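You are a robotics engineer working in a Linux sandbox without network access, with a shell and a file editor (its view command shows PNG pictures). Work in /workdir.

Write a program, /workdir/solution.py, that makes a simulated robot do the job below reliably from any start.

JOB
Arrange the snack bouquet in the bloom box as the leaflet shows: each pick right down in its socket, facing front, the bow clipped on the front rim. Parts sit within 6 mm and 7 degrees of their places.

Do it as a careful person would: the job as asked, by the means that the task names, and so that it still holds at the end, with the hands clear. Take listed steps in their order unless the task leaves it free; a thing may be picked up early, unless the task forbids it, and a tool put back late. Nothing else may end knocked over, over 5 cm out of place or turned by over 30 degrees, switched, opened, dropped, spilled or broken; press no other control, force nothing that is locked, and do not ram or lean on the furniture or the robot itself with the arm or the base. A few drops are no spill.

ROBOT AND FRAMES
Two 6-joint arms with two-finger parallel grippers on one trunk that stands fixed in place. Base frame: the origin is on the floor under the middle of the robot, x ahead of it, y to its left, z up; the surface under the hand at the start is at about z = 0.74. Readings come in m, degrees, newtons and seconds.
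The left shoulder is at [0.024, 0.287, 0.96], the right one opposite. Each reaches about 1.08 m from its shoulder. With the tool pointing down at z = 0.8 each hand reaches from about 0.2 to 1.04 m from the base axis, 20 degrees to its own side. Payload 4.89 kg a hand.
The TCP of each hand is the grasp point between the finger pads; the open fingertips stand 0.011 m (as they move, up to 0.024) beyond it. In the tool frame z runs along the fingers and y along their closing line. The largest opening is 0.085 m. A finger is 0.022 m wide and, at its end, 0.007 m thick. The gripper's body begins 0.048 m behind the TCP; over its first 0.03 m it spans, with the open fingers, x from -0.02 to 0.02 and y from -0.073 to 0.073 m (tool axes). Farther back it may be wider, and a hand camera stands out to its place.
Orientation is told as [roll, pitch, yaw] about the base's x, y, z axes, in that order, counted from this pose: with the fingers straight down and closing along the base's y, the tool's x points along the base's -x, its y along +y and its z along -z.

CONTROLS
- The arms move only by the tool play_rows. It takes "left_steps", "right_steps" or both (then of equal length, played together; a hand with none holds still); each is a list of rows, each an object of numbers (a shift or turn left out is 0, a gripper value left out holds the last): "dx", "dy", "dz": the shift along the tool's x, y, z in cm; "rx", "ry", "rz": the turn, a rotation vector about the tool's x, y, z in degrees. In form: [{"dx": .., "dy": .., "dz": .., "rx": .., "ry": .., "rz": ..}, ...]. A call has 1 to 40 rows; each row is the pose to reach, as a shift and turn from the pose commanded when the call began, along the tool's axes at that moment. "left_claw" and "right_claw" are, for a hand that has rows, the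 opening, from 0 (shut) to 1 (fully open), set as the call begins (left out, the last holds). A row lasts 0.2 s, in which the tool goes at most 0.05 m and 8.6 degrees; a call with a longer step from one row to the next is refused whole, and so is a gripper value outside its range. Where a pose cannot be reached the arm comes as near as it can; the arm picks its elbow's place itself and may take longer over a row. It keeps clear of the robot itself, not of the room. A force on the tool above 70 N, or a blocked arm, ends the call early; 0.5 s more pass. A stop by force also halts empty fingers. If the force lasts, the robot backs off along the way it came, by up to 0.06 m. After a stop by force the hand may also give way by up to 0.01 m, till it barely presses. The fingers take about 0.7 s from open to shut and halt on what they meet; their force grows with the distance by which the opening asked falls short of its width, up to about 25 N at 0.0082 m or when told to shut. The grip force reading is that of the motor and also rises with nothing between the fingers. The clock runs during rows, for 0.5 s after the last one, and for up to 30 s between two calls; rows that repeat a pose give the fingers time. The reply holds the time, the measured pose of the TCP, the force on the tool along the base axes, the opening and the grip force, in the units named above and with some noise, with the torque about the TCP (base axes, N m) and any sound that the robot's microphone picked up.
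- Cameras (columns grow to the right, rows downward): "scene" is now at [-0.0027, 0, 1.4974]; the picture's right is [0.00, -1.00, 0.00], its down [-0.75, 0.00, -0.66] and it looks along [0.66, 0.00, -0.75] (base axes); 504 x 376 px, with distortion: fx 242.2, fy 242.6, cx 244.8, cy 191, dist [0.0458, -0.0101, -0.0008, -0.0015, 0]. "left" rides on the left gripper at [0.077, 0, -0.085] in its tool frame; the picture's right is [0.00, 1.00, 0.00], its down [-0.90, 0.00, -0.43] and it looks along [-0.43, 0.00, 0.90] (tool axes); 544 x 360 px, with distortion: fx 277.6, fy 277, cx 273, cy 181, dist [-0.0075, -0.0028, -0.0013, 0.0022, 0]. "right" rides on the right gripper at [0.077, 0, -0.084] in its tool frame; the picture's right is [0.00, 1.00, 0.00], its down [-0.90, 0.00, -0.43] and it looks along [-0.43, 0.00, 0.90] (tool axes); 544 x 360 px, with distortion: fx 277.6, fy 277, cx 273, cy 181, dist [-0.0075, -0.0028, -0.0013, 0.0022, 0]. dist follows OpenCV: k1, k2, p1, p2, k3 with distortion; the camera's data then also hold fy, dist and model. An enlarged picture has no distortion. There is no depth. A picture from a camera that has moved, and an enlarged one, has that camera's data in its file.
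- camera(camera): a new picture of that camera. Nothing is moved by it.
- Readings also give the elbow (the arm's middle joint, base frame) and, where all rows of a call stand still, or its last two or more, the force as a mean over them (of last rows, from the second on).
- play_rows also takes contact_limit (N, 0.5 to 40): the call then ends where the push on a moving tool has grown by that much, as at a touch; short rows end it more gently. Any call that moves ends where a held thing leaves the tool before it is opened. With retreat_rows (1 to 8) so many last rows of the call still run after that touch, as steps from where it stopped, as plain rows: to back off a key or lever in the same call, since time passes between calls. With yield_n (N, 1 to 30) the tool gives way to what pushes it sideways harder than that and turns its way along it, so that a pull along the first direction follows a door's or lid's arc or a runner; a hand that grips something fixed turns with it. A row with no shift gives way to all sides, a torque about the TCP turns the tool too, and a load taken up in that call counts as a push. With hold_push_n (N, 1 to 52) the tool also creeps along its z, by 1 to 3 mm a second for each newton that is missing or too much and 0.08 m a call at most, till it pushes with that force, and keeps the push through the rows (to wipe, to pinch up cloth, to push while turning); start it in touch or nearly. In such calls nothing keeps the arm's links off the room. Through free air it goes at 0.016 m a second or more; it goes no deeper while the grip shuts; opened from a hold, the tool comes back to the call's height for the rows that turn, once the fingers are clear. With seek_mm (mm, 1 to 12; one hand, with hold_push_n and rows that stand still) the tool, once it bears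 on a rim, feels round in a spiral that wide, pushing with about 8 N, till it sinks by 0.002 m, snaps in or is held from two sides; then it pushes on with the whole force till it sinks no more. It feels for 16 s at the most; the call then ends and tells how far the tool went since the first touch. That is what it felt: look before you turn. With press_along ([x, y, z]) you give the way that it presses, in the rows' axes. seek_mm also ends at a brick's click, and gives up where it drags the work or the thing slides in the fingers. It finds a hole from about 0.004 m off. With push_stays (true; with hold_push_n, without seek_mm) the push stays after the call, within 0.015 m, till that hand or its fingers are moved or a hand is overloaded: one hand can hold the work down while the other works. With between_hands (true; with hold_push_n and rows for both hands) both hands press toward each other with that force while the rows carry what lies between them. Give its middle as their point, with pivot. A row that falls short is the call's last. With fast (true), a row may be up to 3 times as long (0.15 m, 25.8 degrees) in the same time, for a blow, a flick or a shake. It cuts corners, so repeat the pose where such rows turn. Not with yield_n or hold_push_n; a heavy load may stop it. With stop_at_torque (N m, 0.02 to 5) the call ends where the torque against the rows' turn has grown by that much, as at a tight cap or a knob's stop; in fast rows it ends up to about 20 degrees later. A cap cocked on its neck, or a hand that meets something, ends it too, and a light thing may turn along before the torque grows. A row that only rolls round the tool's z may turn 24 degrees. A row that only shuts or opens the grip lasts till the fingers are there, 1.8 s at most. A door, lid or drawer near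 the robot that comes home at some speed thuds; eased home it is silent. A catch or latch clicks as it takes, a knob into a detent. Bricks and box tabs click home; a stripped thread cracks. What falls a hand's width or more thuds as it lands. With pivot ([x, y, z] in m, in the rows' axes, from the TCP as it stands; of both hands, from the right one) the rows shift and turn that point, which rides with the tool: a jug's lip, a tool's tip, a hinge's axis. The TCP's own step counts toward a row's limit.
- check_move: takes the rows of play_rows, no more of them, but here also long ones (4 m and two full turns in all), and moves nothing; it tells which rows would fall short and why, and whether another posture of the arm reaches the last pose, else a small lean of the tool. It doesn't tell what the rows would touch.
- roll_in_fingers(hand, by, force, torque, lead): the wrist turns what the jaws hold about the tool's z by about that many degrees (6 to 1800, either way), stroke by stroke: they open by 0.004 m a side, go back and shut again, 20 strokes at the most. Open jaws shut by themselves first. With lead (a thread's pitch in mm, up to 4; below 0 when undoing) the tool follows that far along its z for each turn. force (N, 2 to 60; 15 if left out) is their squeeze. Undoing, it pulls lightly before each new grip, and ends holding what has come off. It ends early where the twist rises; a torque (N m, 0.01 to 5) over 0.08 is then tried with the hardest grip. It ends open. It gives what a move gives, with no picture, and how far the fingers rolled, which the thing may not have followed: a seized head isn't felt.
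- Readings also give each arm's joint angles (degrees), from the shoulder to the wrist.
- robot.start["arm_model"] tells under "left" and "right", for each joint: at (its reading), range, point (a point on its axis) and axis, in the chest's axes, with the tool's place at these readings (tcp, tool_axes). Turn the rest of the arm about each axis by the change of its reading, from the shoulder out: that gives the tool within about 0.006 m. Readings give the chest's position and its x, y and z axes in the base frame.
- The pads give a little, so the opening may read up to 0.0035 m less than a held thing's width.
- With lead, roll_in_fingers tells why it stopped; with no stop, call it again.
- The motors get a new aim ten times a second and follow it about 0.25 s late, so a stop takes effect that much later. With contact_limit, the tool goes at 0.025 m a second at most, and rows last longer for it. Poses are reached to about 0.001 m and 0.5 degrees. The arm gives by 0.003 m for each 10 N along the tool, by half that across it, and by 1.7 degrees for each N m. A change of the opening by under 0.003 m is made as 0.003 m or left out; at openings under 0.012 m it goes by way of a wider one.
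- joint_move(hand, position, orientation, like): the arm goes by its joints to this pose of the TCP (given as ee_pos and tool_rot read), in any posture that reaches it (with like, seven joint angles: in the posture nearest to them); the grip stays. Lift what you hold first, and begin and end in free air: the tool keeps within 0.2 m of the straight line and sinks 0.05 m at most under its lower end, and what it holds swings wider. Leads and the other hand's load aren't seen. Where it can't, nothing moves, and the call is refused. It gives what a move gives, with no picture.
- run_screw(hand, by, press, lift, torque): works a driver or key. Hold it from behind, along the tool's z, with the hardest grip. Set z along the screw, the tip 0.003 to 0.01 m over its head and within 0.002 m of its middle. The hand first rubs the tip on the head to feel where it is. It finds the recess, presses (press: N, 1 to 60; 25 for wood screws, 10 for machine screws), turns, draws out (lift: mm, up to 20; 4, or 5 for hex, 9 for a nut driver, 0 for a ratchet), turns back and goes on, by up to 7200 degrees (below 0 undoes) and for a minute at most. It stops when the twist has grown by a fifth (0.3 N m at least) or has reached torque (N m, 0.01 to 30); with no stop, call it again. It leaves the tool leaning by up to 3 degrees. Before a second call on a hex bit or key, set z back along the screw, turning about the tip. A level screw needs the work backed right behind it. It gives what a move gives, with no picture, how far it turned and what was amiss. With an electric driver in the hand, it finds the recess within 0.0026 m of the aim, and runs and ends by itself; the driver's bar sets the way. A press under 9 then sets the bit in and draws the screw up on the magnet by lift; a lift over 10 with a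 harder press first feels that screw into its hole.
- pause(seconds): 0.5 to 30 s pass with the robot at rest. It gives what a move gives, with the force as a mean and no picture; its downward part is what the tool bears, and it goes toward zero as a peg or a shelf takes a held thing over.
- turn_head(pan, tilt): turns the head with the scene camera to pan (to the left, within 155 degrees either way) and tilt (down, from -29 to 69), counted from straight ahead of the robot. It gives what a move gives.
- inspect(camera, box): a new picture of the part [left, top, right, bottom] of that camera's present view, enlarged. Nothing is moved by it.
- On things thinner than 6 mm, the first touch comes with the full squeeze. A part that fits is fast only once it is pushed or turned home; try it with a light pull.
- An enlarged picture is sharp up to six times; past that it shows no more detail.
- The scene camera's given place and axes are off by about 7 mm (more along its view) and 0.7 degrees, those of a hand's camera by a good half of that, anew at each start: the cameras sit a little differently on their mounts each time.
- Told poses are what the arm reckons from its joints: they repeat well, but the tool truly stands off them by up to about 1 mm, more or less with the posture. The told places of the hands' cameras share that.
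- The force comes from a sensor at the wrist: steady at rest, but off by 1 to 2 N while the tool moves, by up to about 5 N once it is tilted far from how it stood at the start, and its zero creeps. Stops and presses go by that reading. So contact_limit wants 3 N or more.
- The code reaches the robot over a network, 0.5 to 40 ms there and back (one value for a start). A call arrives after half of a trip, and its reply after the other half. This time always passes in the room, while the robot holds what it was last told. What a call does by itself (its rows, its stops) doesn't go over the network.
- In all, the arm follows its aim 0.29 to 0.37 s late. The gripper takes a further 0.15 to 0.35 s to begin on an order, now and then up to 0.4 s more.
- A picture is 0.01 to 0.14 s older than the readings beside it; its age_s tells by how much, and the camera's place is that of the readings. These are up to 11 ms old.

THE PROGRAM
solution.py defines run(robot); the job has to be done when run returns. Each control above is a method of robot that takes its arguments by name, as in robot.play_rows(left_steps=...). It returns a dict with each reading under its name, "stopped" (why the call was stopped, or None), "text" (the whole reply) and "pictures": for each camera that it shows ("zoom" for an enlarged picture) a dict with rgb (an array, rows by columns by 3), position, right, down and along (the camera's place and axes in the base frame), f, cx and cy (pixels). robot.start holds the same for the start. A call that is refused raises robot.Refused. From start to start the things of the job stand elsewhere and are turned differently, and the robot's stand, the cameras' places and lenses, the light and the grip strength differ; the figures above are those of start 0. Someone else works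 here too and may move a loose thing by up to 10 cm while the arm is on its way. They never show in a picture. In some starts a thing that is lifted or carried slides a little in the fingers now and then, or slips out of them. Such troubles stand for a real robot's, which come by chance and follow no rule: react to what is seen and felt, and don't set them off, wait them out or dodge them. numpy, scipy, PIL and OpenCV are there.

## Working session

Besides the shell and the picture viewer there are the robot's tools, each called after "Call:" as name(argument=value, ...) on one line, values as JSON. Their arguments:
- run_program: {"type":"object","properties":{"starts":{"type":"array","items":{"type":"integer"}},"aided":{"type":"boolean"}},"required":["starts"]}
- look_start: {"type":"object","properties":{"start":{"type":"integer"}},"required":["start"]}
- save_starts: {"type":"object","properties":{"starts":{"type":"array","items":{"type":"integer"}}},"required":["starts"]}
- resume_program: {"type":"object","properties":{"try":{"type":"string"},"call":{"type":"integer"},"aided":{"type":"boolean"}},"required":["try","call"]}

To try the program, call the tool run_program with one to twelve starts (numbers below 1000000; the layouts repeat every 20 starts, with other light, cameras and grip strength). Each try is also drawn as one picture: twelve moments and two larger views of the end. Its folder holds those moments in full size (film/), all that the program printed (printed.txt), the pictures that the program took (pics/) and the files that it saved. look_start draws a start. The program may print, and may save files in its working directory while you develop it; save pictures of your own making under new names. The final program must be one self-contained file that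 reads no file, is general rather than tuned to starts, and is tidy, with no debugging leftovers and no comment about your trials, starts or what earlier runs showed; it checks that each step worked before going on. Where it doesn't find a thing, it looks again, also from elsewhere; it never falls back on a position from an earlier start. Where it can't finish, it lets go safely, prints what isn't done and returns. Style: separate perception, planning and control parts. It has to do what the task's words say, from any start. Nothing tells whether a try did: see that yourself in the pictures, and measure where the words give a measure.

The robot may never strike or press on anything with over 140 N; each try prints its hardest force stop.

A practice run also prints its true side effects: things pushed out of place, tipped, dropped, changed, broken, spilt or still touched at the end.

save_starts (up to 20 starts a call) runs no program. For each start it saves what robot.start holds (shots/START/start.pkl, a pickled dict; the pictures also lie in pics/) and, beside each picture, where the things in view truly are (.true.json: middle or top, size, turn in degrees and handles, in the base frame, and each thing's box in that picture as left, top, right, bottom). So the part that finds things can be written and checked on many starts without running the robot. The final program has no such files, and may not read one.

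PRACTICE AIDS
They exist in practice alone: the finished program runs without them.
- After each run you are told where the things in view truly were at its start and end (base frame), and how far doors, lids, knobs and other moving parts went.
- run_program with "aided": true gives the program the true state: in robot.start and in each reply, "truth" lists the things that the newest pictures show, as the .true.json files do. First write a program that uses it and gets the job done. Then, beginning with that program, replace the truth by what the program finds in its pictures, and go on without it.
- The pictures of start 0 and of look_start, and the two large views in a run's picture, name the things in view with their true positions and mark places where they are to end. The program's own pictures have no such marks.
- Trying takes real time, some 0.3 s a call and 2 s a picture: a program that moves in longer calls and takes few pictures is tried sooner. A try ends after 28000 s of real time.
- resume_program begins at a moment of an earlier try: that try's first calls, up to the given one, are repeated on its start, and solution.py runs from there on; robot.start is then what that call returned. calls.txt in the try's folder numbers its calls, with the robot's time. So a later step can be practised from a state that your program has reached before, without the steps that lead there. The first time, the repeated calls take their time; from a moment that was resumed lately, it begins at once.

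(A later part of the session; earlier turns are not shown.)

```bash
cd /workdir && cat src/30_perception.py
```

```text
# ======================================================================================
# Perception
# ======================================================================================

# Each colour is one or more ranges: middle hue, its spread, least and most saturation, least and most brightness.
COLOURS = {
    "socket": [(203, 36, 0.16, 9, 0, 9)], "holder": [(228, 50, 0.16, 9, 0, 9)], "stem": [(248, 22, 0.3, 9, 0, 9)],
    "yellow": [(272, 12, 0.6, 9, 0, 9)], "pollen": [(280, 18, 0.3, 9, 0.2, 9)], "stick": [(287, 10, 0.25, 1.1, 0.15, 9)],
    "wood": [(306, 15, 0.22, 1.0, 0.1, 9)], "box": [(12, 34, 0.11, 0.6, 0.1, 9)], "petal": [(27, 24, 0.35, 9, 0.1, 9)],
    "note": [(35, 45, 0.07, 0.6, 0.2, 9)], "clip": [(56, 20, 0.4, 9, 0, 9)], "blue": [(147, 30, 0.25, 9, 0.1, 9)],
    "wrapper": [(60, 45, 0.055, 9, 0.15, 9), (200, 40, 0.07, 0.4, 0.4, 9)], "plain": [(0, 999, 0, 0.16, 0.35, 9)],
    "ink": [(0, 999, 0, 0.3, 0, 0.55), (115, 50, 0.15, 9, 0, 9)],
}
LEVEL = np.array([1, 1, 0, 0, 0, 1.0])
RANDOM = np.random.default_rng(0)


def spread_of(distance, angle):
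    return np.concatenate([np.broadcast_to(distance, 3), np.radians(np.broadcast_to(angle, 3))])


def ramp(value, zero, one):
    return np.clip((value - zero) / (one - zero + 1e-9), 0, 1)


def sample(image, pixels):
    """The image at pixels (rows x columns x 2), and 0 outside it."""
    return np.concatenate([cv2.remap(image, part.astype(np.float32), None, cv2.INTER_LINEAR)
                           for part in np.array_split(pixels, 1 + len(pixels) // 30000)])


def white_of(rgb):
    """The colour that the brighter grey parts of a picture have, or None."""
    pixels = cv2.blur(rgb, (3, 3))[::3, ::3].reshape(-1, 3) + 8.0
    grey = pixels[(np.abs(np.log(pixels / pixels[:, 1:2])).max(1) < 0.22) & (pixels[:, 1] > 70) & (pixels.max(1) < 258)]
    if len(grey) < 0.1 * len(pixels):
        return None
    return np.median(grey[grey[:, 1] >= np.percentile(grey[:, 1], 40)], 0)


class Camera:
    """What is learnt about a camera: how it sits on its mount, and its colour cast."""

    def __init__(self):
        self.mount, self.casts = np.eye(4), []

    def balanced(self, rgb):
        white = white_of(rgb)
        if white is not None:
            self.casts.append(white / white[1])
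        cast = np.median(self.casts, 0) if self.casts else np.ones(3)
        return ((rgb + 8.0) / cast / (190 if white is None else white[1])).astype(np.float32)


class View:
    """An undistorted picture, with the camera's pose and the solids that may stand in its way."""

    def __init__(self, picture, camera, known, slack=0.4 * MM):
        axes = Rotation.from_matrix(np.column_stack([picture[k] for k in ("right", "down", "along")])).as_matrix()
        self.told, self.camera, self.known, self.slack = pose(picture["position"], axes), camera, known, slack
        self.f, self.centre = picture["f"], np.array([picture["cx"], picture["cy"]])
        self.image = cv2.GaussianBlur(camera.balanced(picture["rgb"]), (0, 0), 0.8)
        red, blue = (np.log(self.image[..., k] / self.image[..., 1]) for k in (0, 2))
        self.hue, self.saturation = np.degrees(np.arctan2(blue, red)), np.hypot(red, blue)
        self.maps = {}
        self.free = self.outside(known)

    @property
    def pose(self):
        return self.told @ self.camera.mount

    def pixels(self, local):
        """Where points of the camera's frame show."""
        return np.clip(self.f * local[..., :2] / np.maximum(local[..., 2:], 1e-4) + self.centre, -9e3, 9e3)

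    def project(self, points):
        return self.pixels(apply(inv(self.pose), points))

    def outside(self, solids):
        """A map that is 1 where none of the solids shows."""
        free = np.ones(self.hue.shape, np.float32)
        for corners in apply(inv(self.pose) @ solids.poses, CORNERS * solids.halves[:, None]):
            if corners[:, 2].min() > 0.004:
                cv2.fillConvexPoly(free, cv2.convexHull(np.round(self.pixels(corners)).astype(np.int32)), 0)
        return free

    def masked(self, solids):
        """This view, with the parts left out where the solids show."""
        view = copy.copy(self)
        view.free, view.maps = self.free * self.outside(solids), {}
        return view

    def colour(self, name):
        """A map from 0 to 1 of a colour, or of the nearness of an edge."""
        if name == "edge" and name not in self.maps:
            smooth = cv2.GaussianBlur(np.log(self.image), (0, 0), 0.8)
            steep = np.hypot(*np.gradient(smooth, axis=(0, 1))).max(2)
            self.maps[name] = cv2.dilate(ramp(steep, 0.012, 0.024), np.ones((3, 3)))
        if name not in self.maps:
            brightness = self.image.max(2)
            self.maps[name] = np.max([
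                ramp(np.abs((self.hue - hue + 180) % 360 - 180), spread, 0.55 * spread)
                * ramp(self.saturation, 0.8 * least - 1e-3, 1.2 * least) * ramp(self.saturation, 1.15 * most, 0.85 * most)
                * ramp(brightness, 0.8 * dark, 1.2 * dark) * ramp(brightness, 1.2 * bright, 0.8 * bright)
                for hue, spread, least, most, dark, bright in COLOURS[name]], 0)
        return self.maps[name].astype(np.float32, copy=False)

    def evidence(self, name, blur):
        """Two channels, blurred by so many pixels: the colour where the view is free, and where it is free."""
        key = name, int(np.ceil(blur))
        if key not in self.maps:
            self.maps[key] = cv2.GaussianBlur(np.dstack([self.colour(name) * self.free, self.free]), (0, 0), key[1])
        return self.maps[key]


def sides(colours, T):
    """The colours of a pattern's entry, each with how far a camera that has the model at T can see it."""
    if isinstance(colours, str):
        return [(colours, np.ones(T.shape[:-2]))]
    front = (T[..., :3, 1] * unit(T[..., :3, 3])).sum(-1)
    return [(name, ramp(sign * front, 0.1, 0.3)) for name, sign in zip(colours, (1, -1))]


def likeness(views, pattern, poses, blur):
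    """From 0 to 1, how well the pictures show the pattern at each of the poses."""
    if len(poses) > 20000:
        return np.concatenate([likeness(views, pattern, part, blur) for part in np.array_split(poses, 1 + len(poses) // 20000)])
    cameras = [(inv(view.pose) @ poses).astype(np.float32) for view in views]
    score = np.ones(len(poses))
    for colours, wanted, points in pattern:
        total = 0
        for view, T in zip(views, cameras):
            pixels, width = view.pixels(apply(T, points)), blur * view.f / max(np.median(T[:, 2, 3]), 0.1)
            for name, weight in sides(colours, T):
                total = total + weight * sample(view.evidence(name, width), pixels).sum(1).T
        found, seen = total
        doubt = 0.1 * len(points) * len(views)
        score *= 0.03 + 0.97 * ((found if wanted else seen - found) + (0.1 if wanted else 0.7) * doubt) / (seen + doubt)
        if wanted:
            lowest = poses[:, 2, 3] + (poses[:, 2, :3] @ points.T).min(1)
            score *= 0.1 + 0.9 * ramp(lowest + blur, TABLE - 0.008, TABLE - 0.002)
    return score


def likeliest(views, pattern, poses, blur, count):
    return poses[np.argsort(-likeness(views, pattern, poses, blur))[:count]]


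def search(views, pattern, guesses, spread, keep=24):
    """The best pose and its likeness: the best guesses are shaken, by less and less."""
    blur = spread[0] / 2
    best, middle = likeliest(views, pattern, guesses, blur, keep), pose(pattern[0][2].mean(0))
    for scale in (1, 0.8, 0.6, 0.4, 0.25, 0.15):
        steps = RANDOM.normal(size=(len(best), 2400 // len(best), 6)) * spread * scale
        steps[:, 0] = 0
        tries = best[:, None] @ middle @ twist(steps) @ inv(middle)
        scores = likeness(views, pattern, tries.reshape(-1, 4, 4), blur * scale).reshape(tries.shape[:2])
        order = np.argsort(-scores.max(1))[:max(3, 2 * len(best) // 3)]
        best = tries[order, scores.argmax(1)[order]]
    return best[0], scores.max()


def edge_points(solids, step):
    """Points on the coloured cuboids' edges: place, direction, the normals of both faces, and the cuboid."""
    rows = []
    for index in np.flatnonzero(solids.colours != ""):
        T, half = solids.poses[index], solids.halves[index]
        for a, sign_b, sign_c in itertools.product(range(3), (-1, 1), (-1, 1)):
            b, c, n = (a + 1) % 3, (a + 2) % 3, int(np.clip(2 * half[a] / step, 1, 30))
            along, one, other = T[:3, a], sign_b * T[:3, b], sign_c * T[:3, c]
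            rows += [(T[:3, 3] + half[b] * one + half[c] * other + t * half[a] * along, along, one, other, index)
                     for t in (2 * np.arange(n) + 1) / n - 1]
    return [np.array(column) for column in zip(*rows)]


def outline(solids, edges, others, eye):
    """Those edge points that part their colour from another one, with the directions across the edge."""
    points, along, one, other, index = edges
    rays = points - eye
    turning = ((one * rays).sum(1) < 0) != ((other * rays).sum(1) < 0)
    across = unit(np.cross(along, rays))
    across *= np.sign((across * (one + other)).sum(1, keepdims=True))
    points, across, index = points[turning], across[turning], index[turning]
    inner, outer = solids.hits(eye, points - 0.1 * MM * across), solids.hits(eye, points + 1.2 * MM * across)
    ours = (inner.argmin(0) == index) & ((solids.colours[outer.argmin(0)] != solids.colours[index])
                                         | np.isinf(outer.min(0)))
    points, across, index = points[ours], across[ours], index[ours]
    seen = ~others.hide(eye, points)
    return points[seen], across[seen], solids.colours[index[seen]]


def match_edges(view, local, across, colours, reach):
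    """For outline points in the camera's frame: the edge's normal and its offset in pixels (nan if there is none)."""
    pixels = view.pixels(local)
    normals = unit(view.pixels(local + 1e-4 * across) - pixels)
    span = int(np.ceil(2 * reach)) + 8
    t = np.arange(-span, span + 1) / 2
    lines = pixels[:, None] + normals[:, None] * t[:, None]
    colour = np.zeros(lines.shape[:2])
    for name in set(colours):
        colour[colours == name] = sample(view.colour(name), lines[colours == name])
    profile = sample(view.image, lines)
    slope = np.linalg.norm(profile[:, 2:] - profile[:, :-2], axis=2)
    before, here, after = slope[:, 6:-8], slope[:, 7:-7], slope[:, 8:-6]
    n = here.shape[1]
    contrast = np.max([colour[:, k:k + n] for k in (3, 5)], 0) - np.mean([colour[:, k:k + n] for k in (14, 16)], 0)
    peak = (here >= before) & (here > after) & (contrast > 0.3) & (here > 0.008)
    score = peak * contrast * np.sqrt(here) * np.exp(-0.7 * (t[8:-8] / reach) ** 2)
    at = np.arange(len(local)), score.argmax(1)
    offset = t[8:-8][at[1]] + 0.25 * (before - after)[at] / np.minimum((before + after - 2 * here)[at], -1e-9)
    return normals, np.where(score[at] > 0, offset, np.nan)


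@dataclass
class Fit:
    pose: np.ndarray
    mount: np.ndarray    # correction of the camera's mount
    share: float         # of the visible outline that the pictures bear out
    visible: int         # points of that outline


def fit(views, solids, guess, spread, reach, mount_spread=np.zeros(6), step=3 * MM):
    """Lay the solids' outline on the pictures' edges, looking for them within reach of the guess."""
    edges = edge_points(solids, step)
    sigma = np.concatenate([spread, mount_spread, np.repeat([view.slack for view in views], 3)])
    state = np.zeros(len(sigma))
    for width in np.geomspace(reach, 0.6 * MM, 7):
        T, normal, gradient = guess @ twist(sigma[:6] * state[:6]), np.eye(len(sigma)), -state
        visible = count = 0
        for k, view in enumerate(views):
            own = slice(12 + 3 * k, 15 + 3 * k)
            camera = inv(T) @ view.pose @ twist(sigma[6:12] * state[6:12]) @ pose(sigma[own] * state[own])
            points, across, colours = outline(solids, edges, view.known.at(inv(T)), camera[:3, 3])
            local = apply(inv(camera), points)
            pixels = view.pixels(local)
            inside = ((pixels > 6) & (pixels < np.array(view.hue.shape[::-1]) - 7)).all(1)
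            if not inside.any():
                continue
            points, local, colours = points[inside], local[inside], colours[inside]
            window = np.clip(width * view.f / np.median(local[:, 2]), 1.5, 40)
            normals, offset = match_edges(view, local, across[inside] @ camera[:3, :3], colours, 1.5 * window)
            pull = np.column_stack([normals, -(normals * local[:, :2]).sum(1) / local[:, 2]]) * view.f / local[:, 2:]
            turned = pull @ camera[:3, :3].T
            J = np.zeros((len(points), len(sigma)))
            J[:, :12], J[:, own] = np.hstack([turned, np.cross(points, turned), -pull, -np.cross(local, pull)]), -pull
            J *= sigma
            weight = np.nan_to_num(1 / (1 + (offset / window) ** 2) ** 2) / max(1.0, window / 3) ** 2
            normal += J.T @ (weight[:, None] * J)
            gradient = gradient + J.T @ (weight * np.nan_to_num(offset))
            visible, count = visible + len(points), count + int((np.abs(offset) < window).sum())
        state = state + np.linalg.solve(normal, gradient)
    return Fit(guess @ twist(sigma[:6] * state[:6]), twist(sigma[6:12] * state[6:12]), count / max(visible, 1), visible)


def on_table(xs, ys, heights=(0,)):
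    return np.array(list(itertools.product(xs, ys, TABLE + np.asarray(heights))))


def around(place, radius, step, heights=(0,)):
    offsets = np.arange(-radius, radius + step / 2, step)
    return on_table(place[0] + offsets, place[1] + offsets, heights)


def placed(points, turns=np.eye(4)[None]):
    """Each of the poses in turns, shifted to each of the points."""
    T = np.repeat(turns[None], len(points), 0)
    T[..., :3, 3] += points[:, None]
    return T.reshape(-1, 4, 4)


def likely_points(views, pattern, points, blur, count):
    """The points at which a pattern that does not depend on the turn suits best."""
    return likeliest(views, pattern, placed(points), blur, count)[:, :3, 3]


def find_stand(views, model, load, places, headings=range(0, 360, 6)):
    """The pose and likeness of the box or a rack, with the given load, near one of the places."""
    plain_to_see = {BOW: "clip", WAFER: "yellow"}
    pattern = model.pattern + [(plain_to_see[part.model], True, apply(part.local, part.model.head)) for part in load
                               if part.model in plain_to_see][:2]
    name, _, points = model.pattern[0]
    patch = apply(turn("z", np.arange(0, 360, 30)), spots((45, 70), 0, points[:, 2].mean() / MM)).reshape(-1, 3)
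    guesses = placed(likely_points(views, [(name, True, patch)], places, 0.015, 1500), turn("z", headings))
    return search(views, pattern, guesses, spread_of(0.007, 4) * LEVEL, keep=40)


def find_bow(views, place, radius):
    """The pose and likeness of the bow near the place, whichever way up it lies."""
    blob = [("clip", True, spots((-4, 4), (-4, 4), (-3, 3))), ("clip", False, ring(36, 36, 0))]
    points = likely_points(views, blob, around(place, radius, 0.004, np.arange(0.01, 0.13, 0.006)), 0.005, 40)
    turns = (turn("z", np.arange(0, 360, 15))[:, None] @ turn("y", np.arange(-60, 91, 30))).reshape(-1, 1, 4, 4)
    found = [search(views, BOW.pattern, placed(points, (turns @ turn("x", tilts) @ shift(0, 0.007, 0.015)).reshape(-1, 4, 4)),
                    spread_of(0.002, 8), keep=48) for tilts in np.arange(-170, 180, 20).reshape(2, -1)]
    return max(found, key=lambda each: each[1])


def find_loose(views, kind, place, radius):
    """The pose and likeness of a pick that lies, leans or stands near the place: first its stick, then its head."""
    thin = [(kind.colour, True, spots(0, 0, 0)), (kind.colour, False, ring(10, 10, 0)[::2])]
    points = likely_points(views, thin, around(place, radius, 0.003, np.arange(0.002, 0.15, 0.005)), 0.002, 1200)
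    turns = turn("z", np.arange(0, 360, 8))[:, None] @ turn("x", np.arange(0, 136, 15)) @ shift(z=-0.6 * kind.bare)
    sticks = placed(points, turns.reshape(-1, 4, 4))
    sticks = sticks[apply(sticks, [(0, 0, 0), (0, 0, kind.hold[2])])[..., 2].min(1) > TABLE - 0.008]
    sticks = likeliest(views, [(kind.colour, True, kind.foot[2:-1])], sticks, 0.002, 30000)
    sticks = likeliest(views, kind.pattern[:3], sticks, 0.002, 3000)
    guesses = (sticks[:, None] @ turn("z", np.arange(0, 360, 45))).reshape(-1, 4, 4)
    return search(views, kind.pattern, guesses, spread_of(0.003, (4, 3, 10)), keep=48)


def find_standing(views, kind, sockets, screen):
    """The pose of a pick that stands in one of the sockets, right down or not; None if it doesn't show."""
    poses = (sockets[:, None] @ placed(spots(0, 0, np.arange(0, 17, 2)))).reshape(-1, 4, 4)
    best = likeliest(views, kind.signs + kind.pattern[4:], poses, 0.002, 1)[0]
    return best if presence(views, Thing(kind, best), screen) > 0.7 else None


def find_held(views, part, tool, gap):
    """The pose of a part in the fingers, where it may have slid between the pads; None if it doesn't show."""
    pads, guesses = tool @ shift(z=fingertip(gap) - 0.012), part.pose[None]
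    if part.pinched:  # the pads set its stick square, one way round or another
        closing = tool[:3, 1] @ part.pose[:3, :3]
        guesses = part.pose @ turn("z", np.degrees(np.arctan2(closing[1], closing[0])) + np.arange(0, 360, 90))
    slides = RANDOM.normal(size=(6000, 6)) * spread_of((0.009, 0.002, 0.009), (3, 12, 3)) * RANDOM.random((6000, 1))
    guesses = ((pads @ twist(slides) @ inv(pads))[:, None] @ guesses).reshape(-1, 4, 4)
    pattern = part.model.pattern if part.pinched or part.model is BOW else part.model.pattern[:3]
    searched, score = search(views, pattern, guesses, spread_of(0.002, (2, 2, 0)))

    def best_fit(starts, reach):
        fits = [fit(views, squeezed(part.model, gap), start, spread_of(0.003, (4, 4, 1)), reach, step=MM) for start in starts]
        return max(fits, key=lambda found: found.visible * found.share ** 2 * likeness(views, pattern, found.pose[None], MM)[0])

    if part.pinched:
        found = best_fit([searched], 0.003)
        return part.pose if score < 0.002 else found.pose if found.share > 0.55 else searched
    found = best_fit([searched, part.pose, shift(z=-0.005) @ part.pose], 0.003)
    found = best_fit(found.pose @ placed(spots(0, 0, (0, -4, 4, -8, 8))), 0.0015)
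    return found.pose if found.share > 0.4 else None


def squeezed(kind, gap):
    """A part's solids in the grip: a daisy is pressed flat."""
    solids = kind.solids.at(np.eye(4)).grown(0)
    if kind in (PINK_DAISY, WHITE_DAISY) and abs(gap - kind.thickness) < 0.003:
        solids.poses[:, 1, 3] *= 0.5
        solids.halves[:, 1] *= 0.5
    return solids


def signs_of(part):
    return apply(part.pose, np.vstack([points for _, _, points in part.model.signs]))


def presence(views, part, screen):
    """How much of what should show of a part does show, from 0 to 1. What can't be seen counts in its favour."""
    leans = turn("y", np.arange(-4, 5))[:, None] @ turn("x", np.arange(-3, 4, 1.5))
    poses = part.pose @ leans.reshape(-1, 4, 4)
    found, seen = np.full(len(poses), 2.0), 2.0
    for view, (colours, _, points) in itertools.product(views, part.model.signs):
        pixels = view.project(apply(part.pose, points))
        clear = ((pixels > 0) & (pixels < view.hue.shape[::-1])).all(1)
        clear &= ~(view.known + screen).hide(view.pose[:3, 3], apply(part.pose, points))
        for name, weight in sides(colours, inv(view.pose) @ part.pose):
            if name != "plain":
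                found += weight * sample(view.colour(name), view.project(apply(poses, points))) @ clear
                seen += weight * clear.sum()
    return found.max() / seen


def surface_points(views):
    """Points of whatever has a texture, in the first view's frame, from pictures taken a little apart."""
    def detail(view):
        grey = np.log(view.image.mean(2))
        return grey - cv2.GaussianBlur(grey, (0, 0), 3)

    def lens(view):
        return np.array([[view.f, 0, view.centre[0]], [0, view.f, view.centre[1]], [0, 0, 1]])

    first, details = views[0], [detail(view) for view in views]
    nearness = np.linspace(1 / 1.1, 1 / 0.22, 110)
    costs = np.zeros((len(nearness),) + first.hue.shape, np.float32)
    for view, image in zip(views[1:], details[1:]):
        T = inv(view.pose) @ first.pose
        for cost, w in zip(costs, nearness):
            H = lens(view) @ (T[:3, :3] + np.outer(T[:3, 3], (0, 0, w))) @ inv(lens(first))
            seen = cv2.warpPerspective(image, H, image.shape[::-1], flags=cv2.INTER_LINEAR | cv2.WARP_INVERSE_MAP)
            cost += cv2.blur((seen - details[0]) ** 2, (9, 9)) / (len(views) - 1)
    best, least, energy = costs.argmin(0), costs.min(0), cv2.blur(details[0] ** 2, (9, 9))
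    costs[np.abs(np.arange(len(nearness))[:, None, None] - best) < 6] = np.inf
    sure = ((least < 0.3 * energy) & (costs.min(0) > 2.5 * least) & (best > 0) & (details[0] ** 2 > 0.5 * energy)
            & (energy > 0.02 ** 2) & (cv2.erode(first.free, np.ones((15, 15))) > 0))
    rows, columns = np.nonzero(sure)
    return np.column_stack([columns, rows, np.ones(len(rows))]) @ inv(lens(first)).T / nearness[best[sure], None]


def columns_under(points, cell=0.02):
    """Upright cuboids from the table up to the points, where enough of these lie together."""
    cells, index = np.unique(np.floor(points[:, :2] / cell), axis=0, return_inverse=True)
    columns = []
    for k in range(len(cells)):
        members = points[index.ravel() == k]
        if len(members) >= 10:
            low, high = np.percentile(members[:, :2], (5, 95), axis=0)
            top = np.sort(members[:, 2])[-6]
            columns.append(Solids(shift(*(low + high) / 2, (TABLE + top) / 2), (*(high - low) / 2, (top - TABLE) / 2), [""]))
    return join(columns).grown(0.004)


def bare_places(view, stands):
    """Places on the table near the robot that are bare and far from its edges, the best first."""
    def rings(*radii):
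        return apply(turn("z", np.arange(0, 360, 15)), spots(radii, 0, 0)).reshape(-1, 3)

    points, wide = on_table(np.arange(0.3, 0.7, 0.035), np.arange(-0.28, 0.29, 0.035)), rings(100, 130, 160, 190)
    points = points[stands.distance(points) > 0.06]
    score = (likeness([view], [("plain", True, rings(20, 45, 70)), ("edge", False, rings(20, 45, 70))], placed(points), 0.005)
             * likeness([view.masked(stands.grown(0.01))], [("plain", True, wide), ("edge", False, wide)], placed(points), 0.005))
    return points[np.argsort(0.3 * np.linalg.norm(points[:, :2] - (0.42, 0), axis=1) - score)[:16]]
```

```bash
cd /workdir && cat src/40_planning.py; sed -n 296,324p src/50_control.py
```

```text
# ======================================================================================
# Planning
# ======================================================================================

UP = np.array([0, 0, 1.0])
TABLETOP = block((0, 1500), 1500, (640, 740))
TRUNK = block((-250, 130), 330, (700, 1100)) + block((-120, 70), 110, (1100, 1600))
LIFT = 0.048  # how far off a grasp begins
BEFORE_PRESS = np.array([0, -0.018, 0.022])  # how far off the press on the bow begins, in the box's frame
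DETOUR = 50  # the cost of having to lay a part down on its way and grip it anew
LEVERS = np.radians([0.8, 0.8, 0.7, 0.5, 0.5, 0.15])  # about how far a degree of each joint moves things


class Trouble(Exception):
    """A step could not be done as planned."""


class NoWay(Trouble):
    """No plan was found, and trying again from the same state will not find one."""


class World:
    """All that is known of the table."""

    def __init__(self, hands):
        self.hands, self.box, self.racks, self.parts = hands, None, [], []
        self.clutter = block((450, 1500), 1500, (740, 1010))
        self.bare = []      # places on the table
        self.missing = []   # (kind, where it was last)

    def other(self, hand):
        return self.hands[hand is self.hands[0]]

    def load(self, carrier):
        return [part for part in self.parts if part.carrier is carrier]

    def waiting(self, kind):
        return [part for part in self.parts if part.model is kind and not part.home]

    def open_sockets(self):
        """The empty sockets of the box and the racks, as (stand, pose on it)."""
        sockets = [(self.box, seat) for seat in SOCKETS]
        sockets += [(rack, seat) for rack, (_, seats) in zip(self.racks, RACKS) for kind, seat in seats if kind is not BOW]
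        return [(stand, seat) for stand, seat in sockets if all(apart(seat, part.local)[0] > 0.017 for part in self.load(stand))]

    def cargo(self, carrier):
        """Solids of a carrier's load, in its own frame."""
        return join(part.model.solids.at(part.local) for part in self.load(carrier))

    def things(self, *without):
        """Solids of the things and arms, but for those named and what these carry."""
        things = [thing for thing in [self.box] + self.racks + self.parts if thing and thing.carrier not in without]
        return join(each.solids() for each in things + self.hands if each not in without)

    def stray(self, hand, q):
        """How far each posture takes a hand's load from the middle of the work toward the table's edges."""
        far = np.zeros(len(q))
        for part in self.load(hand):
            places = [*self.bare, *(stand.pose[:3, 3] for stand in [self.box] + self.racks)]
            hull = cv2.convexHull(np.float32(places)[:, :2].copy())
            heads = apply(hand.arm.tool(q) @ part.local, part.model.head).mean(1)
            far += [max(-cv2.pointPolygonTest(hull, head[:2], True), 0) for head in heads]
        return far

    def mover(self, hand, gap, *without, load=Solids(), other=None):
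        """A hand's arm among the things on the table and the solids of the other arm, which is at rest if none are given."""
        other = self.other(hand).solids(self.other(hand).home) if other is None else other
        fixed = self.things(*self.hands, *without) + other + self.clutter + TABLETOP + TRUNK
        return Mover(hand.arm, gripper(gap) + load, fixed)

    def carrier(self, hand):
        """The mover for a hand with what it holds, once the other arm is at rest."""
        return self.mover(hand, hand.gap, load=self.cargo(hand))

    def as_it_is(self, hand):
        """The mover for a hand with what it holds, with the other arm where it is now."""
        other = self.other(hand)
        return self.mover(hand, hand.gap, load=self.cargo(hand), other=other.solids() + self.cargo(other).at(other.pose))


def travel(a, b):
    """About how far an arm moves between postures."""
    return np.linalg.norm((a - b) * LEVERS, axis=-1)


class Mover:
    """An arm with its tool among solids that stand still."""

    def __init__(self, arm, tool, fixed):
        self.arm, self.fixed = arm, fixed
        self.body = arm.links[1:] + tool
        self.frame = np.minimum(np.arange(1, len(self.body) + 1), 4)

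    def room(self, q, limit):
        poses = self.arm.frames(q)[:, self.frame] @ self.body.poses
        return np.concatenate([gaps(part, self.body.halves, self.fixed, limit)
                               for part in np.array_split(poses, 1 + len(poses) // 40)])

    def strain(self, tools, least, ample=0.02):
        """How awkward each series of tool poses is; inf if out of reach, or with less room than the least."""
        q = self.arm.joints(tools)
        fine = self.arm.allows(q).all(1)
        cost = np.full(len(tools), np.inf)
        if fine.any():
            q, tools = q[fine], tools[fine]
            room = self.room(q.reshape(-1, 6), ample).reshape(q.shape[:2]).min(1)
            awkward = 2 * (1 + tools[..., 2, 2]) + ramp(q[..., 2], 40, 14) ** 2 + ramp(np.abs(q[..., 5]), 150, 170) / 2
            cramped = 3 * (1 - room / ample) ** 2 + 5 * ramp(room, 0.0015, 0.0005) + 15 * ramp(room, 0.0005, -0.004)
            cost[fine] = np.where(room < np.broadcast_to(least, len(fine))[fine], np.inf, cramped + awkward.max(1))
        return cost

    def stopovers(self, start, goal, count):
        """Postures to try between two tool poses: next to either of them, and anywhere between."""
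        tools = []
        for T in (start, goal):
            ways = np.vstack([np.zeros(3), T[:3, 0], -T[:3, 0], T[:3, 1], -T[:3, 1], (-1, 0, 0)]) * (1, 1, 0)
            tools += [pose(way * far + UP * high) @ T for way in ways for far in (0.05, 0.12) for high in (0.02, 0.1, 0.2)]
            tools += [T @ shift(z=-back) for back in (0.04, 0.1)] + [pose(UP * 0.28) @ T]
        q = self.arm.joints(np.array([start, goal]))
        blends = self.arm.tool(q[0] + RANDOM.uniform(-0.1, 1.1, (count, 6)) * (q[1] - q[0]))
        blends[:, :3, 3] += RANDOM.uniform((-0.2, -0.15, -0.03), (0.04, 0.15, 0.28), (count, 3))
        q = self.arm.joints(np.concatenate([tools, blends]))
        return q[self.arm.allows(q)]

    def route(self, start, goal, slope, count, trail, toll):
        """Postures from one tool pose to another. The room asked for grows with the distance from both."""
        ends = np.array([start, goal])
        nodes = self.arm.joints(ends)
        if not np.isfinite(nodes).all():
            return None
        spare = self.room(nodes, 0.03)
        if spare[1] < -0.004:
            return None

        def clear(q):
            far = np.linalg.norm(self.arm.tool(q)[:, None, :3, 3] - ends[:, :3, 3], axis=2)
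            return self.room(q, 0.03) > np.minimum(spare + slope * far, 0.012 + 0.12 * slope).min(1) - 0.002

        def passable(a, b):
            count = int(travel(a, b) / 0.008) + 2
            return all(clear(np.linspace(a, b, n)).all() for n in (8, count))

        if passable(*nodes):
            return nodes
        more = np.unique(np.vstack([self.stopovers(start, goal, count), *trail]), axis=0)
        nodes = np.vstack([nodes, more[clear(more)]])
        cost, proven = travel(nodes[:, None], nodes) ** 1.2 + 0.06 + toll(nodes), set()
        for _ in range(4 * count):
            length, before = dijkstra(cost, indices=1, return_predecessors=True)
            if np.isinf(length[0]):
                break
            path = [0]
            while path[-1] != 1:
                path.append(before[path[-1]])
            for a, b in zip(path, path[1:]):
                if (a, b) not in proven and not passable(nodes[a], nodes[b]):
                    cost[a, b] = cost[b, a] = np.inf
                    break
                proven.add((a, b))
            else:
                return nodes[path]
        return None


def plan_route(world, hand, tool, efforts):
    """Postures that take the hand to a pose with as much room as can be had, or None."""
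    mover = world.as_it_is(hand)
    routes = (mover.route(hand.pose, tool, slope, count, hand.trail[-12:], lambda q: 4 * world.stray(hand, q))
              for slope, count in efforts)
    return next((route for route in routes if route is not None), None)


def way_out(kind, place):
    """The direction in which a part is taken up from a place."""
    return UP if kind is BOW else place[:3, 2]


def backed_off(tools, up, distance):
    """Tool poses drawn back from a part: as nearly along up as the pads can slide."""
    closing = tools[..., :3, 1]
    away = tools.copy()
    away[..., :3, 3] += distance * unit(up - (closing @ up)[..., None] * closing)
    return away


def sights(target, headings, tilts, distances):
    """Tool poses whose camera has the target in the part of its picture that the fingers leave free."""
    aim = np.radians(17)
    aims = CAMERA[:3, 3] + np.outer(distances, (-np.sin(aim), 0, np.cos(aim)))
    turns = turn("z", headings)[:, None] @ turn("y", np.degrees(aim) - np.array(tilts)) @ DOWN
    return (pose(target) @ turns[:, :, None] @ placed(-aims)).reshape(-1, 4, 4)


def outlooks(mover, points, screen, tilts, distances):
    """Tool poses from which the camera sees the points past the screen, the camera's places, and what each costs."""
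    tools = sights(points.mean(0), np.arange(0, 360, 15), tilts, distances)
    cost = mover.strain(tools[:, None], 0.02, 0.04) / 2
    eyes = (tools @ CAMERA)[:, :3, 3]
    for k in np.flatnonzero(np.isfinite(cost)):
        hidden = screen.hide(eyes[k], points).mean()
        cost[k] += 6 * hidden if hidden < 0.8 else np.inf
    fine = np.isfinite(cost)
    return tools[fine], eyes[fine], cost[fine]


def viewpoints(mover, points, screen, count, tilts, distances):
    """Tool poses for seeing the points from different sides, as near the first tilt as can be."""
    tools, eyes, cost = outlooks(mover, points, screen, tilts, distances)
    cost += np.abs(np.degrees(np.arccos(unit(eyes - points.mean(0))[:, 2])) - tilts[0]) / 25
    bearings, chosen = unit((eyes - points.mean(0))[:, :2]), []
    while len(chosen) < count and np.isfinite(cost).any():
        k = cost.argmin()
        chosen.append(tools[k])
        alike = bearings @ bearings[k]
        cost += np.where(alike > 0.9, np.inf, 1.5 * alike)
    return sorted(chosen, key=lambda T: mover.arm.joints(T)[5])


def above(world, hand, tool, stand):
    """The tool pose raised until the hand and its load are over a stand and its load, and the camera sees the stand."""
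    body, load = gripper(hand.gap) + world.cargo(hand), world.cargo(stand).at(stand.pose)
    rise = max((stand.solids() + load).corners()[:, 2].max() + 0.02 - body.at(tool).corners()[:, 2].min(), 0)
    steps = spots(np.arange(-120, 121, 40), np.arange(-120, 121, 40), np.linspace(0, rise / MM, 6))
    tools, points = placed(steps, tool[None]), apply(stand.pose, stand.model.pattern[0][2])
    cost = (world.carrier(hand).strain(tools[:, None], 0.005) + 20 * (rise - steps[:, 2]) + 8 * np.linalg.norm(steps[:, :2], axis=1)
            + 20 * world.stray(hand, np.nan_to_num(hand.arm.joints(tools))))
    best = np.inf, tool
    for k in np.argsort(cost):
        if cost[k] < best[0]:
            camera = tools[k] @ CAMERA
            local = apply(inv(camera), points)
            seen = (np.abs(local[:, :2]) < local[:, 2:] * (0.9, 0.6)).all(1) & ~(body.at(tools[k]) + load).hide(camera[:3, 3], points)
            best = min(best, (cost[k] + 8 * ramp(seen.mean(), 0.4, 0), tools[k]), key=lambda option: option[0])
    return best[1]


def top_grips(kind):
    """Tool poses in a part's frame that take it from above, and how little each is liked."""
    if kind is BOW:  # across its loops, with the fingers in front of the box's wall
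        options = [(turn("y", roll) @ turn("x", lean) @ shift(y=-0.011) @ turn("z", 90), ((lean - 25) / 30) ** 2 + abs(roll) / 9)
                   for lean in range(0, 57, 7) for roll in range(-18, 19, 6)]
    else:
        options = [(turn("y", lean) @ shift(z=-0.0125), (lean / 36) ** 2) for lean in range(-42, 43, 7)]
    grips = [pose(kind.hold) @ T @ turn("z", side) @ DOWN @ shift(z=-fingertip(kind.thickness))
             for T, _ in options for side in (0, 180)]
    return np.array(grips), np.repeat([cost for _, cost in options], 2)


def strain_at(world, hand, part, place, grips):
    """The strain of taking the part up from a place, or of setting it there, with each grip."""
    mover = world.mover(hand, part.model.opening, part, load=jaws(part.model.opening))
    tools = np.stack([backed_off(place @ grips, way_out(part.model, place), d) for d in np.linspace(0, LIFT, 5)], 1)
    return mover.strain(tools, -0.003, 0.012)


def box_grips(world, hand, part, seat):
    """The grips from above, and the cost of setting the part in its seat with each."""
    grips, dislike = top_grips(part.model)
    return grips, dislike + strain_at(world, hand, part, world.box.pose @ seat, grips)


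def plan_fetch(world, part, seat):
    """The cost, the hand and the grip from above that take a part from where it is to its seat in the box."""
    grips, _ = top_grips(part.model)
    setting = np.array([box_grips(world, hand, part, seat)[1] for hand in world.hands])
    costs = (np.minimum(setting, setting.min() + DETOUR) + part.misses * RANDOM.random(len(grips))
             + [strain_at(world, hand, part, part.pose, grips) + 2 * np.linalg.norm((hand.arm.base - part.pose)[:2, 3])
                for hand in world.hands])
    side, k = np.unravel_index(costs.argmin(), costs.shape)
    return costs.min(), world.hands[side], grips[k]


def gauge_views(world, hand, kind, tool, place):
    """The cost of two poses from which the other hand's camera sees a part that the hand holds at a place, and the poses.

    They look across its foot, about at right angles to each other: aslant at a pick, along the slot of the bow.
    """
    helper, holder, points = world.other(hand), hand.solids(tool), apply(place, kind.foot)
    mover = world.mover(helper, helper.gap, other=holder + kind.solids.at(place))
    stands = world.things(*world.hands)
    tools, eyes, cost = outlooks(mover, points, holder + stands + kind.solids.only("").at(place), (45, 60), (0.23, 0.27))
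    if not len(tools):
        return np.inf, []
    rays, q = unit(apply(inv(place), eyes) - kind.foot.mean(0)), helper.arm.joints(tools)
    bearings = unit(rays[:, :2])
    cost += [stands.hide(eye, 2.5 * points - 1.5 * eye).mean() for eye in eyes]
    cost += 6 * ramp(np.abs(rays[:, 2]), 0.6, 0.95) + 0.2 * travel(q, helper.arm.joints(helper.home))
    first, both = (30 * bearings[:, 1] ** 2, cost) if kind is BOW else (0, cost + 4 * ramp(np.abs(rays[:, 1]), 0.5, 0.15))
    pairs = (first + both)[:, None] + both + 8 * (bearings @ bearings.T) ** 4 + 0.5 * travel(q[:, None], q)
    return pairs.min(), tools[list(np.unravel_index(pairs.argmin(), pairs.shape))]


def plan_station(world, hand, part, goal):
    """A tool pose over bare table, on the way to the goal, where the other hand can look at the held part."""
    points = np.concatenate([world.bare + UP * height for height in (0.06, 0.1, 0.17)])
    places = placed(points, turn("z", np.arange(0, 360, 30)))
    tools = places @ inv(part.local)
    detour = sum(travel(hand.arm.joints(tools), hand.arm.joints(T)) for T in (hand.pose, goal))
    rank = np.repeat(np.tile(np.arange(len(world.bare)), 3), 12)
    cost = (world.carrier(hand).strain(tools[:, None], 0.025, 0.05) + np.nan_to_num(detour)
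            + 0.05 * rank + 8 * places[:, 2, 3])
    totals = {k: cost[k] + gauge_views(world, hand, part.model, tools[k], places[k])[0]
              for k in np.argsort(cost)[:120:4] if np.isfinite(cost[k])}
    if not np.isfinite(min(totals.values(), default=np.inf)):
        raise NoWay(f"no room to look at the {part.model.name} in the hand")
    return tools[min(totals, key=totals.get)]


def plan_laying(world, hand, part):
    """The tool pose that puts a held part on bare table, as low as the hand can get it."""
    body = (gripper(hand.gap + 0.016) + world.cargo(hand)).corners()
    turns = turn("z", np.arange(0, 360, 30))[:, None] @ turn("x", np.arange(-90, 91, 15)) @ pose(-part.model.hold)
    tools = placed(world.bare[:6], turns.reshape(-1, 4, 4)) @ inv(part.local)
    tools[:, 2, 3] += TABLE - apply(tools, body)[..., 2].min(1)
    heights = apply(tools @ part.local, part.model.head)[..., 2].mean(1) - TABLE
    cost = (world.carrier(hand).strain((pose(UP * LIFT) @ tools)[:, None], 0.025, 0.04) + 40 * heights
            + np.where(hand.arm.allows(hand.arm.joints(tools)), 0, np.inf) + 0.1 * np.repeat(np.arange(6), len(tools) // 6))
    if np.isinf(cost.min()):
        raise NoWay(f"no room to lay the {part.model.name} down")
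    return tools[cost.argmin()]


def plan_press(world, bow, seat):
    """The hand, and its pose in the box's frame, whose shut fingertips bear on the top of the bow once that is home."""
    box, options = world.box, list(itertools.product(range(14, 64, 7), (0, -12, 12), (0, 90, 180, 270)))
    presses = np.array([seat @ shift(0, -0.005, 0.0007) @ turn("y", roll) @ turn("x", lean)
                        @ shift(y=0.011 if spin % 180 else 0.007) @ turn("z", spin) @ DOWN @ shift(z=-fingertip(0))
                        for lean, roll, spin in options])
    series = box.pose @ placed(np.outer((0, 0.5, 1), BEFORE_PRESS * UP)) @ presses[:, None]
    picks = join(part.solids() for part in world.load(box) if part is not bow)
    costs = np.array([world.mover(hand, 0, box).strain(series, 0.002)
                      + Mover(hand.arm, gripper(0), picks).strain(series, -0.011, 0.008)
                      + world.mover(hand, 0).strain(box.pose @ pose(BEFORE_PRESS) @ presses[:, None], 0.001, 0.01)
                      + 0.5 * np.nan_to_num(travel(hand.arm.joints(series[:, 0]), hand.arm.joints(hand.pose)))
                      + [abs(roll) / 12 for _, roll, _ in options] for hand in world.hands])
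    if np.isinf(costs.min()):
        raise NoWay("no room to press the bow down")
    side, k = np.unravel_index(costs.argmin(), costs.shape)
    return world.hands[side], presses[k]


def plan_pinch(world, hand, part):
    """Ways to pinch a loose part from above by its stick, head or clip: (cost, grip, width, opening), the best first."""
    kind, along = part.model, part.pose[:3, 2]
    across = unit(np.cross(UP, along))
    level = pose(part.pose[:3, 3], np.column_stack([along, across, np.cross(along, across)]))
    others = world.things(*world.hands, part) + world.clutter + TRUNK + world.other(hand).solids(world.other(hand).home)
    others, head = others[others.colours != "wood"], part.solids().only("").grown(-0.002)
    ground = (TABLETOP + join(rack.solids().only("wood") for rack in world.racks)).at(shift(z=-0.0045))  # is felt for
    if kind is BOW:
        holds = [(0.018, 0.0, (-0.008, -0.012), (0.004, 0.002), others + head, 0.0)]
    else:
        holds = [(0.008, 0.0, np.arange(0.014, kind.bare - 0.0105, 0.006), np.arange(0.002, 0.0105, 0.002), others + head, 1.0)]
    if kind in (COCONUT, WAFER) and abs(part.pose[2, 0]) < 0.5:
        holds.append((2 * kind.solids.halves[-1, 0], -0.007, kind.bare + np.array([0.02, 0.034]), (0.007, 0.004, 0.002), others, 0.0))
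    if kind is not BOW and abs(part.pose[2, 0]) > 0.6:  # on edge, its head can be taken by the faces
        holds.append((kind.thickness, kind.hold[1], np.linspace(kind.bare + 0.015, kind.hold[2], 3),
                      np.array([0.016, 0.01]) - kind.head[:, 0].max(), others, 2.0))
    ways = []
    for (width, y, heights, depths, fixed, base), spare in itertools.product(holds, (0.014, 0.007)):
        z, depth, lean, tilt, side = np.array(list(itertools.product(
            heights, depths, range(-45, 46, 15), (0, -12, 12, -24, 24), (0, 180)))).T
        tools = (pose(part.pose[:3, 1] * y) @ level @ twist(np.outer(z, np.eye(6)[0]) - np.outer(depth, np.eye(6)[2]))
                 @ turn("x", tilt) @ turn("y", lean) @ turn("z", side) @ DOWN @ shift(z=-fingertip(width)))
        cost = base + np.abs(lean) / 30 + np.abs(tilt) / 8 + 250 * (max(depths) - depth) + 10 * np.abs(z - 0.03) + 0.008 / spare
        cost += part.misses * RANDOM.random(len(cost))
        for gap in (width, width + spare):
            cost[np.isinf(Mover(hand.arm, gripper(gap), ground).strain(tools[:, None], 0.0003 + 0.003 * (tilt != 0)))] = np.inf
        tools, cost = tools[np.isfinite(cost)], cost[np.isfinite(cost)]
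        series = tools[:, None] @ placed(np.outer((0, -0.01, -0.025, -LIFT), UP))
        cost += Mover(hand.arm, gripper(width + spare) + jaws(width), fixed).strain(series, 0.0005, 0.008)
        ways += [(c, inv(part.pose) @ tool, width, width + spare) for c, tool in zip(cost, tools) if np.isfinite(c)]
    return sorted(ways, key=lambda way: way[0])


def plan_taking(world, giver, kind, tool, place, grips, costs):
    """The cost and the grip with which the other hand takes a part that the giver holds at a place."""
    taking = world.mover(world.other(giver), kind.opening, other=giver.solids(tool, 0.03))
    tools = np.stack([backed_off(place @ grips, place[:3, 2], d) for d in (0, LIFT / 2, LIFT)], 1)
    total = costs + taking.strain(tools, 0.004, 0.02)
    return total.min(), grips[total.argmin()]


def plan_meeting(world, giver, kind, pinch, grips, costs):
    """Where the giver offers a pinched part to the other hand: the cost and the pick's pose."""
    taker, best = world.other(giver), (np.inf, None)
    turns = turn("z", np.arange(0, 360, 30))[:, None] @ turn("x", np.array([-60, -45, -30, 30, 45, 60])) @ pose(-kind.hold)
    places = placed(np.concatenate([world.bare[:4] + UP * height for height in (0.17, 0.25)]), turns.reshape(-1, 4, 4))
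    giving = world.mover(giver, 0.01, load=kind.solids.at(inv(pinch)))
    offer = giving.strain((places @ pinch)[:, None], 0.025, 0.05) + 5 * (places[:, 2, 3] - TABLE)
    lean = 2 * (1 - places[:, 2, 2]) - 1.5 * places[:, 1, 2] * taker.arm.sign
    for k in np.argsort(offer + lean)[:16]:
        if np.isfinite(offer[k]):
            cost = offer[k] + plan_taking(world, giver, kind, places[k] @ pinch, places[k], grips, costs)[0]
            if cost < best[0] and kind is not BOW:
                cost += gauge_views(world, giver, kind, places[k] @ pinch, places[k])[0] / 2
            if cost < best[0]:
                best = cost, places[k]
    return best


def plan_rescue(world, part, seat):
    """For a lying part: the hand that pinches it for the other one, its grip, the width gripped and the opening; or None."""
    plans = []
    for giver in world.hands:
        grips, costs = box_grips(world, world.other(giver), part, seat)
        for cost, pinch, *gaps_used in plan_pinch(world, giver, part)[:6]:
            meeting = plan_meeting(world, giver, part.model, pinch, grips, costs)[0]
            plans.append((cost + min(meeting, DETOUR), giver, pinch, *gaps_used))
            if np.isfinite(meeting):
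                break
    return min(plans, key=lambda plan: plan[0])[1:] if plans else None


def plan_drag(world, part):
    """The hand, the pose where its shut fingertips touch a lying part, and the shift that draws it into the open; or None."""
    others, body = world.things(*world.hands, part) + world.clutter, part.solids().at(shift(z=0.005))
    head, foot = apply(part.pose, part.model.head).mean(0), apply(part.pose, part.model.foot)
    top = head + UP * (0.05 - 0.05 * min(part.solids().grown(0.002).hits(head + 0.05 * UP, head[None]).min(), 1))
    leans = np.array([turn("y", a) @ turn("x", b) for a, b in ((0, 0), (25, 0), (-25, 0), (0, 25), (0, -25))])
    tools = (pose(top) @ turn("z", np.arange(0, 360, 30))[:, None] @ leans @ DOWN @ shift(z=-fingertip(0))).reshape(-1, 4, 4)
    steps, plans = [], []
    for step in apply(turn("z", np.arange(0, 360, 15)), spots((20, 45, 80), 0, 0)).reshape(-1, 3):
        room = gaps(placed(np.outer(np.linspace(0, 1, 10), step))[:, None] @ body.poses, body.halves, others, 0.01)
        if room.min() > min(room[0], 0) - 0.002:
            openness = sum(min(others.distance(foot + step + UP * height).min() / height, 1) for height in (0.02, 0.07))
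            steps.append((6 * np.linalg.norm(head + step - world.bare[0]) - openness + 0.2 * part.misses * RANDOM.random(), step))
    for (cost, step), hand in itertools.product(sorted(steps, key=lambda each: each[0])[:12], world.hands):
        way = placed(np.vstack([UP * 0.03, UP * 0.004 + np.outer(np.linspace(0, 1, 6), step)]))
        strain = world.mover(hand, 0, part).strain(way @ tools[:, None], 0.002, 0.01)
        plans.append((4 * cost + strain.min(), hand, tools[strain.argmin()], step))
    plans = [plan for plan in plans if np.isfinite(plan[0])]
    return min(plans, key=lambda plan: plan[0])[1:] if plans else None
        found, score = find_bow(views, place, radius) if kind is BOW else find_loose(views, kind, place, radius)
        return found if score > 0.15 else None

    def survey(self):
        for hand in self.hands:
            self.rest(hand)
        self.find_stands()
        self.find_room()
        self.surfaces = []
        for rack in self.world.racks:
            self.scan(rack)
        self.map_clutter(0.04)
        for hand in self.hands:
            self.calibrate(hand)
        for rack in self.world.racks:
            self.examine(rack)
        self.map_clutter(0.02)

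    def find_again(self, stand):
        """Find the box or a rack after it has been moved."""
        for hand in self.hands:
            self.park(hand)
        place = stand.pose[:3, 3]
        view = self.overview(float(np.degrees(np.arctan2(place[1], place[0]))), 50)
        found, score = self.search_for(stand, [view], 0.15)
        if score > 0.03:
            stand.local = found
        hand = self.nearest_hand(place)
        self.locate(stand, self.look_round(hand, stand.solids().corners(), 0.06, Solids(), 3, (15, 30), (0.42, 0.5)), 0.1)
```

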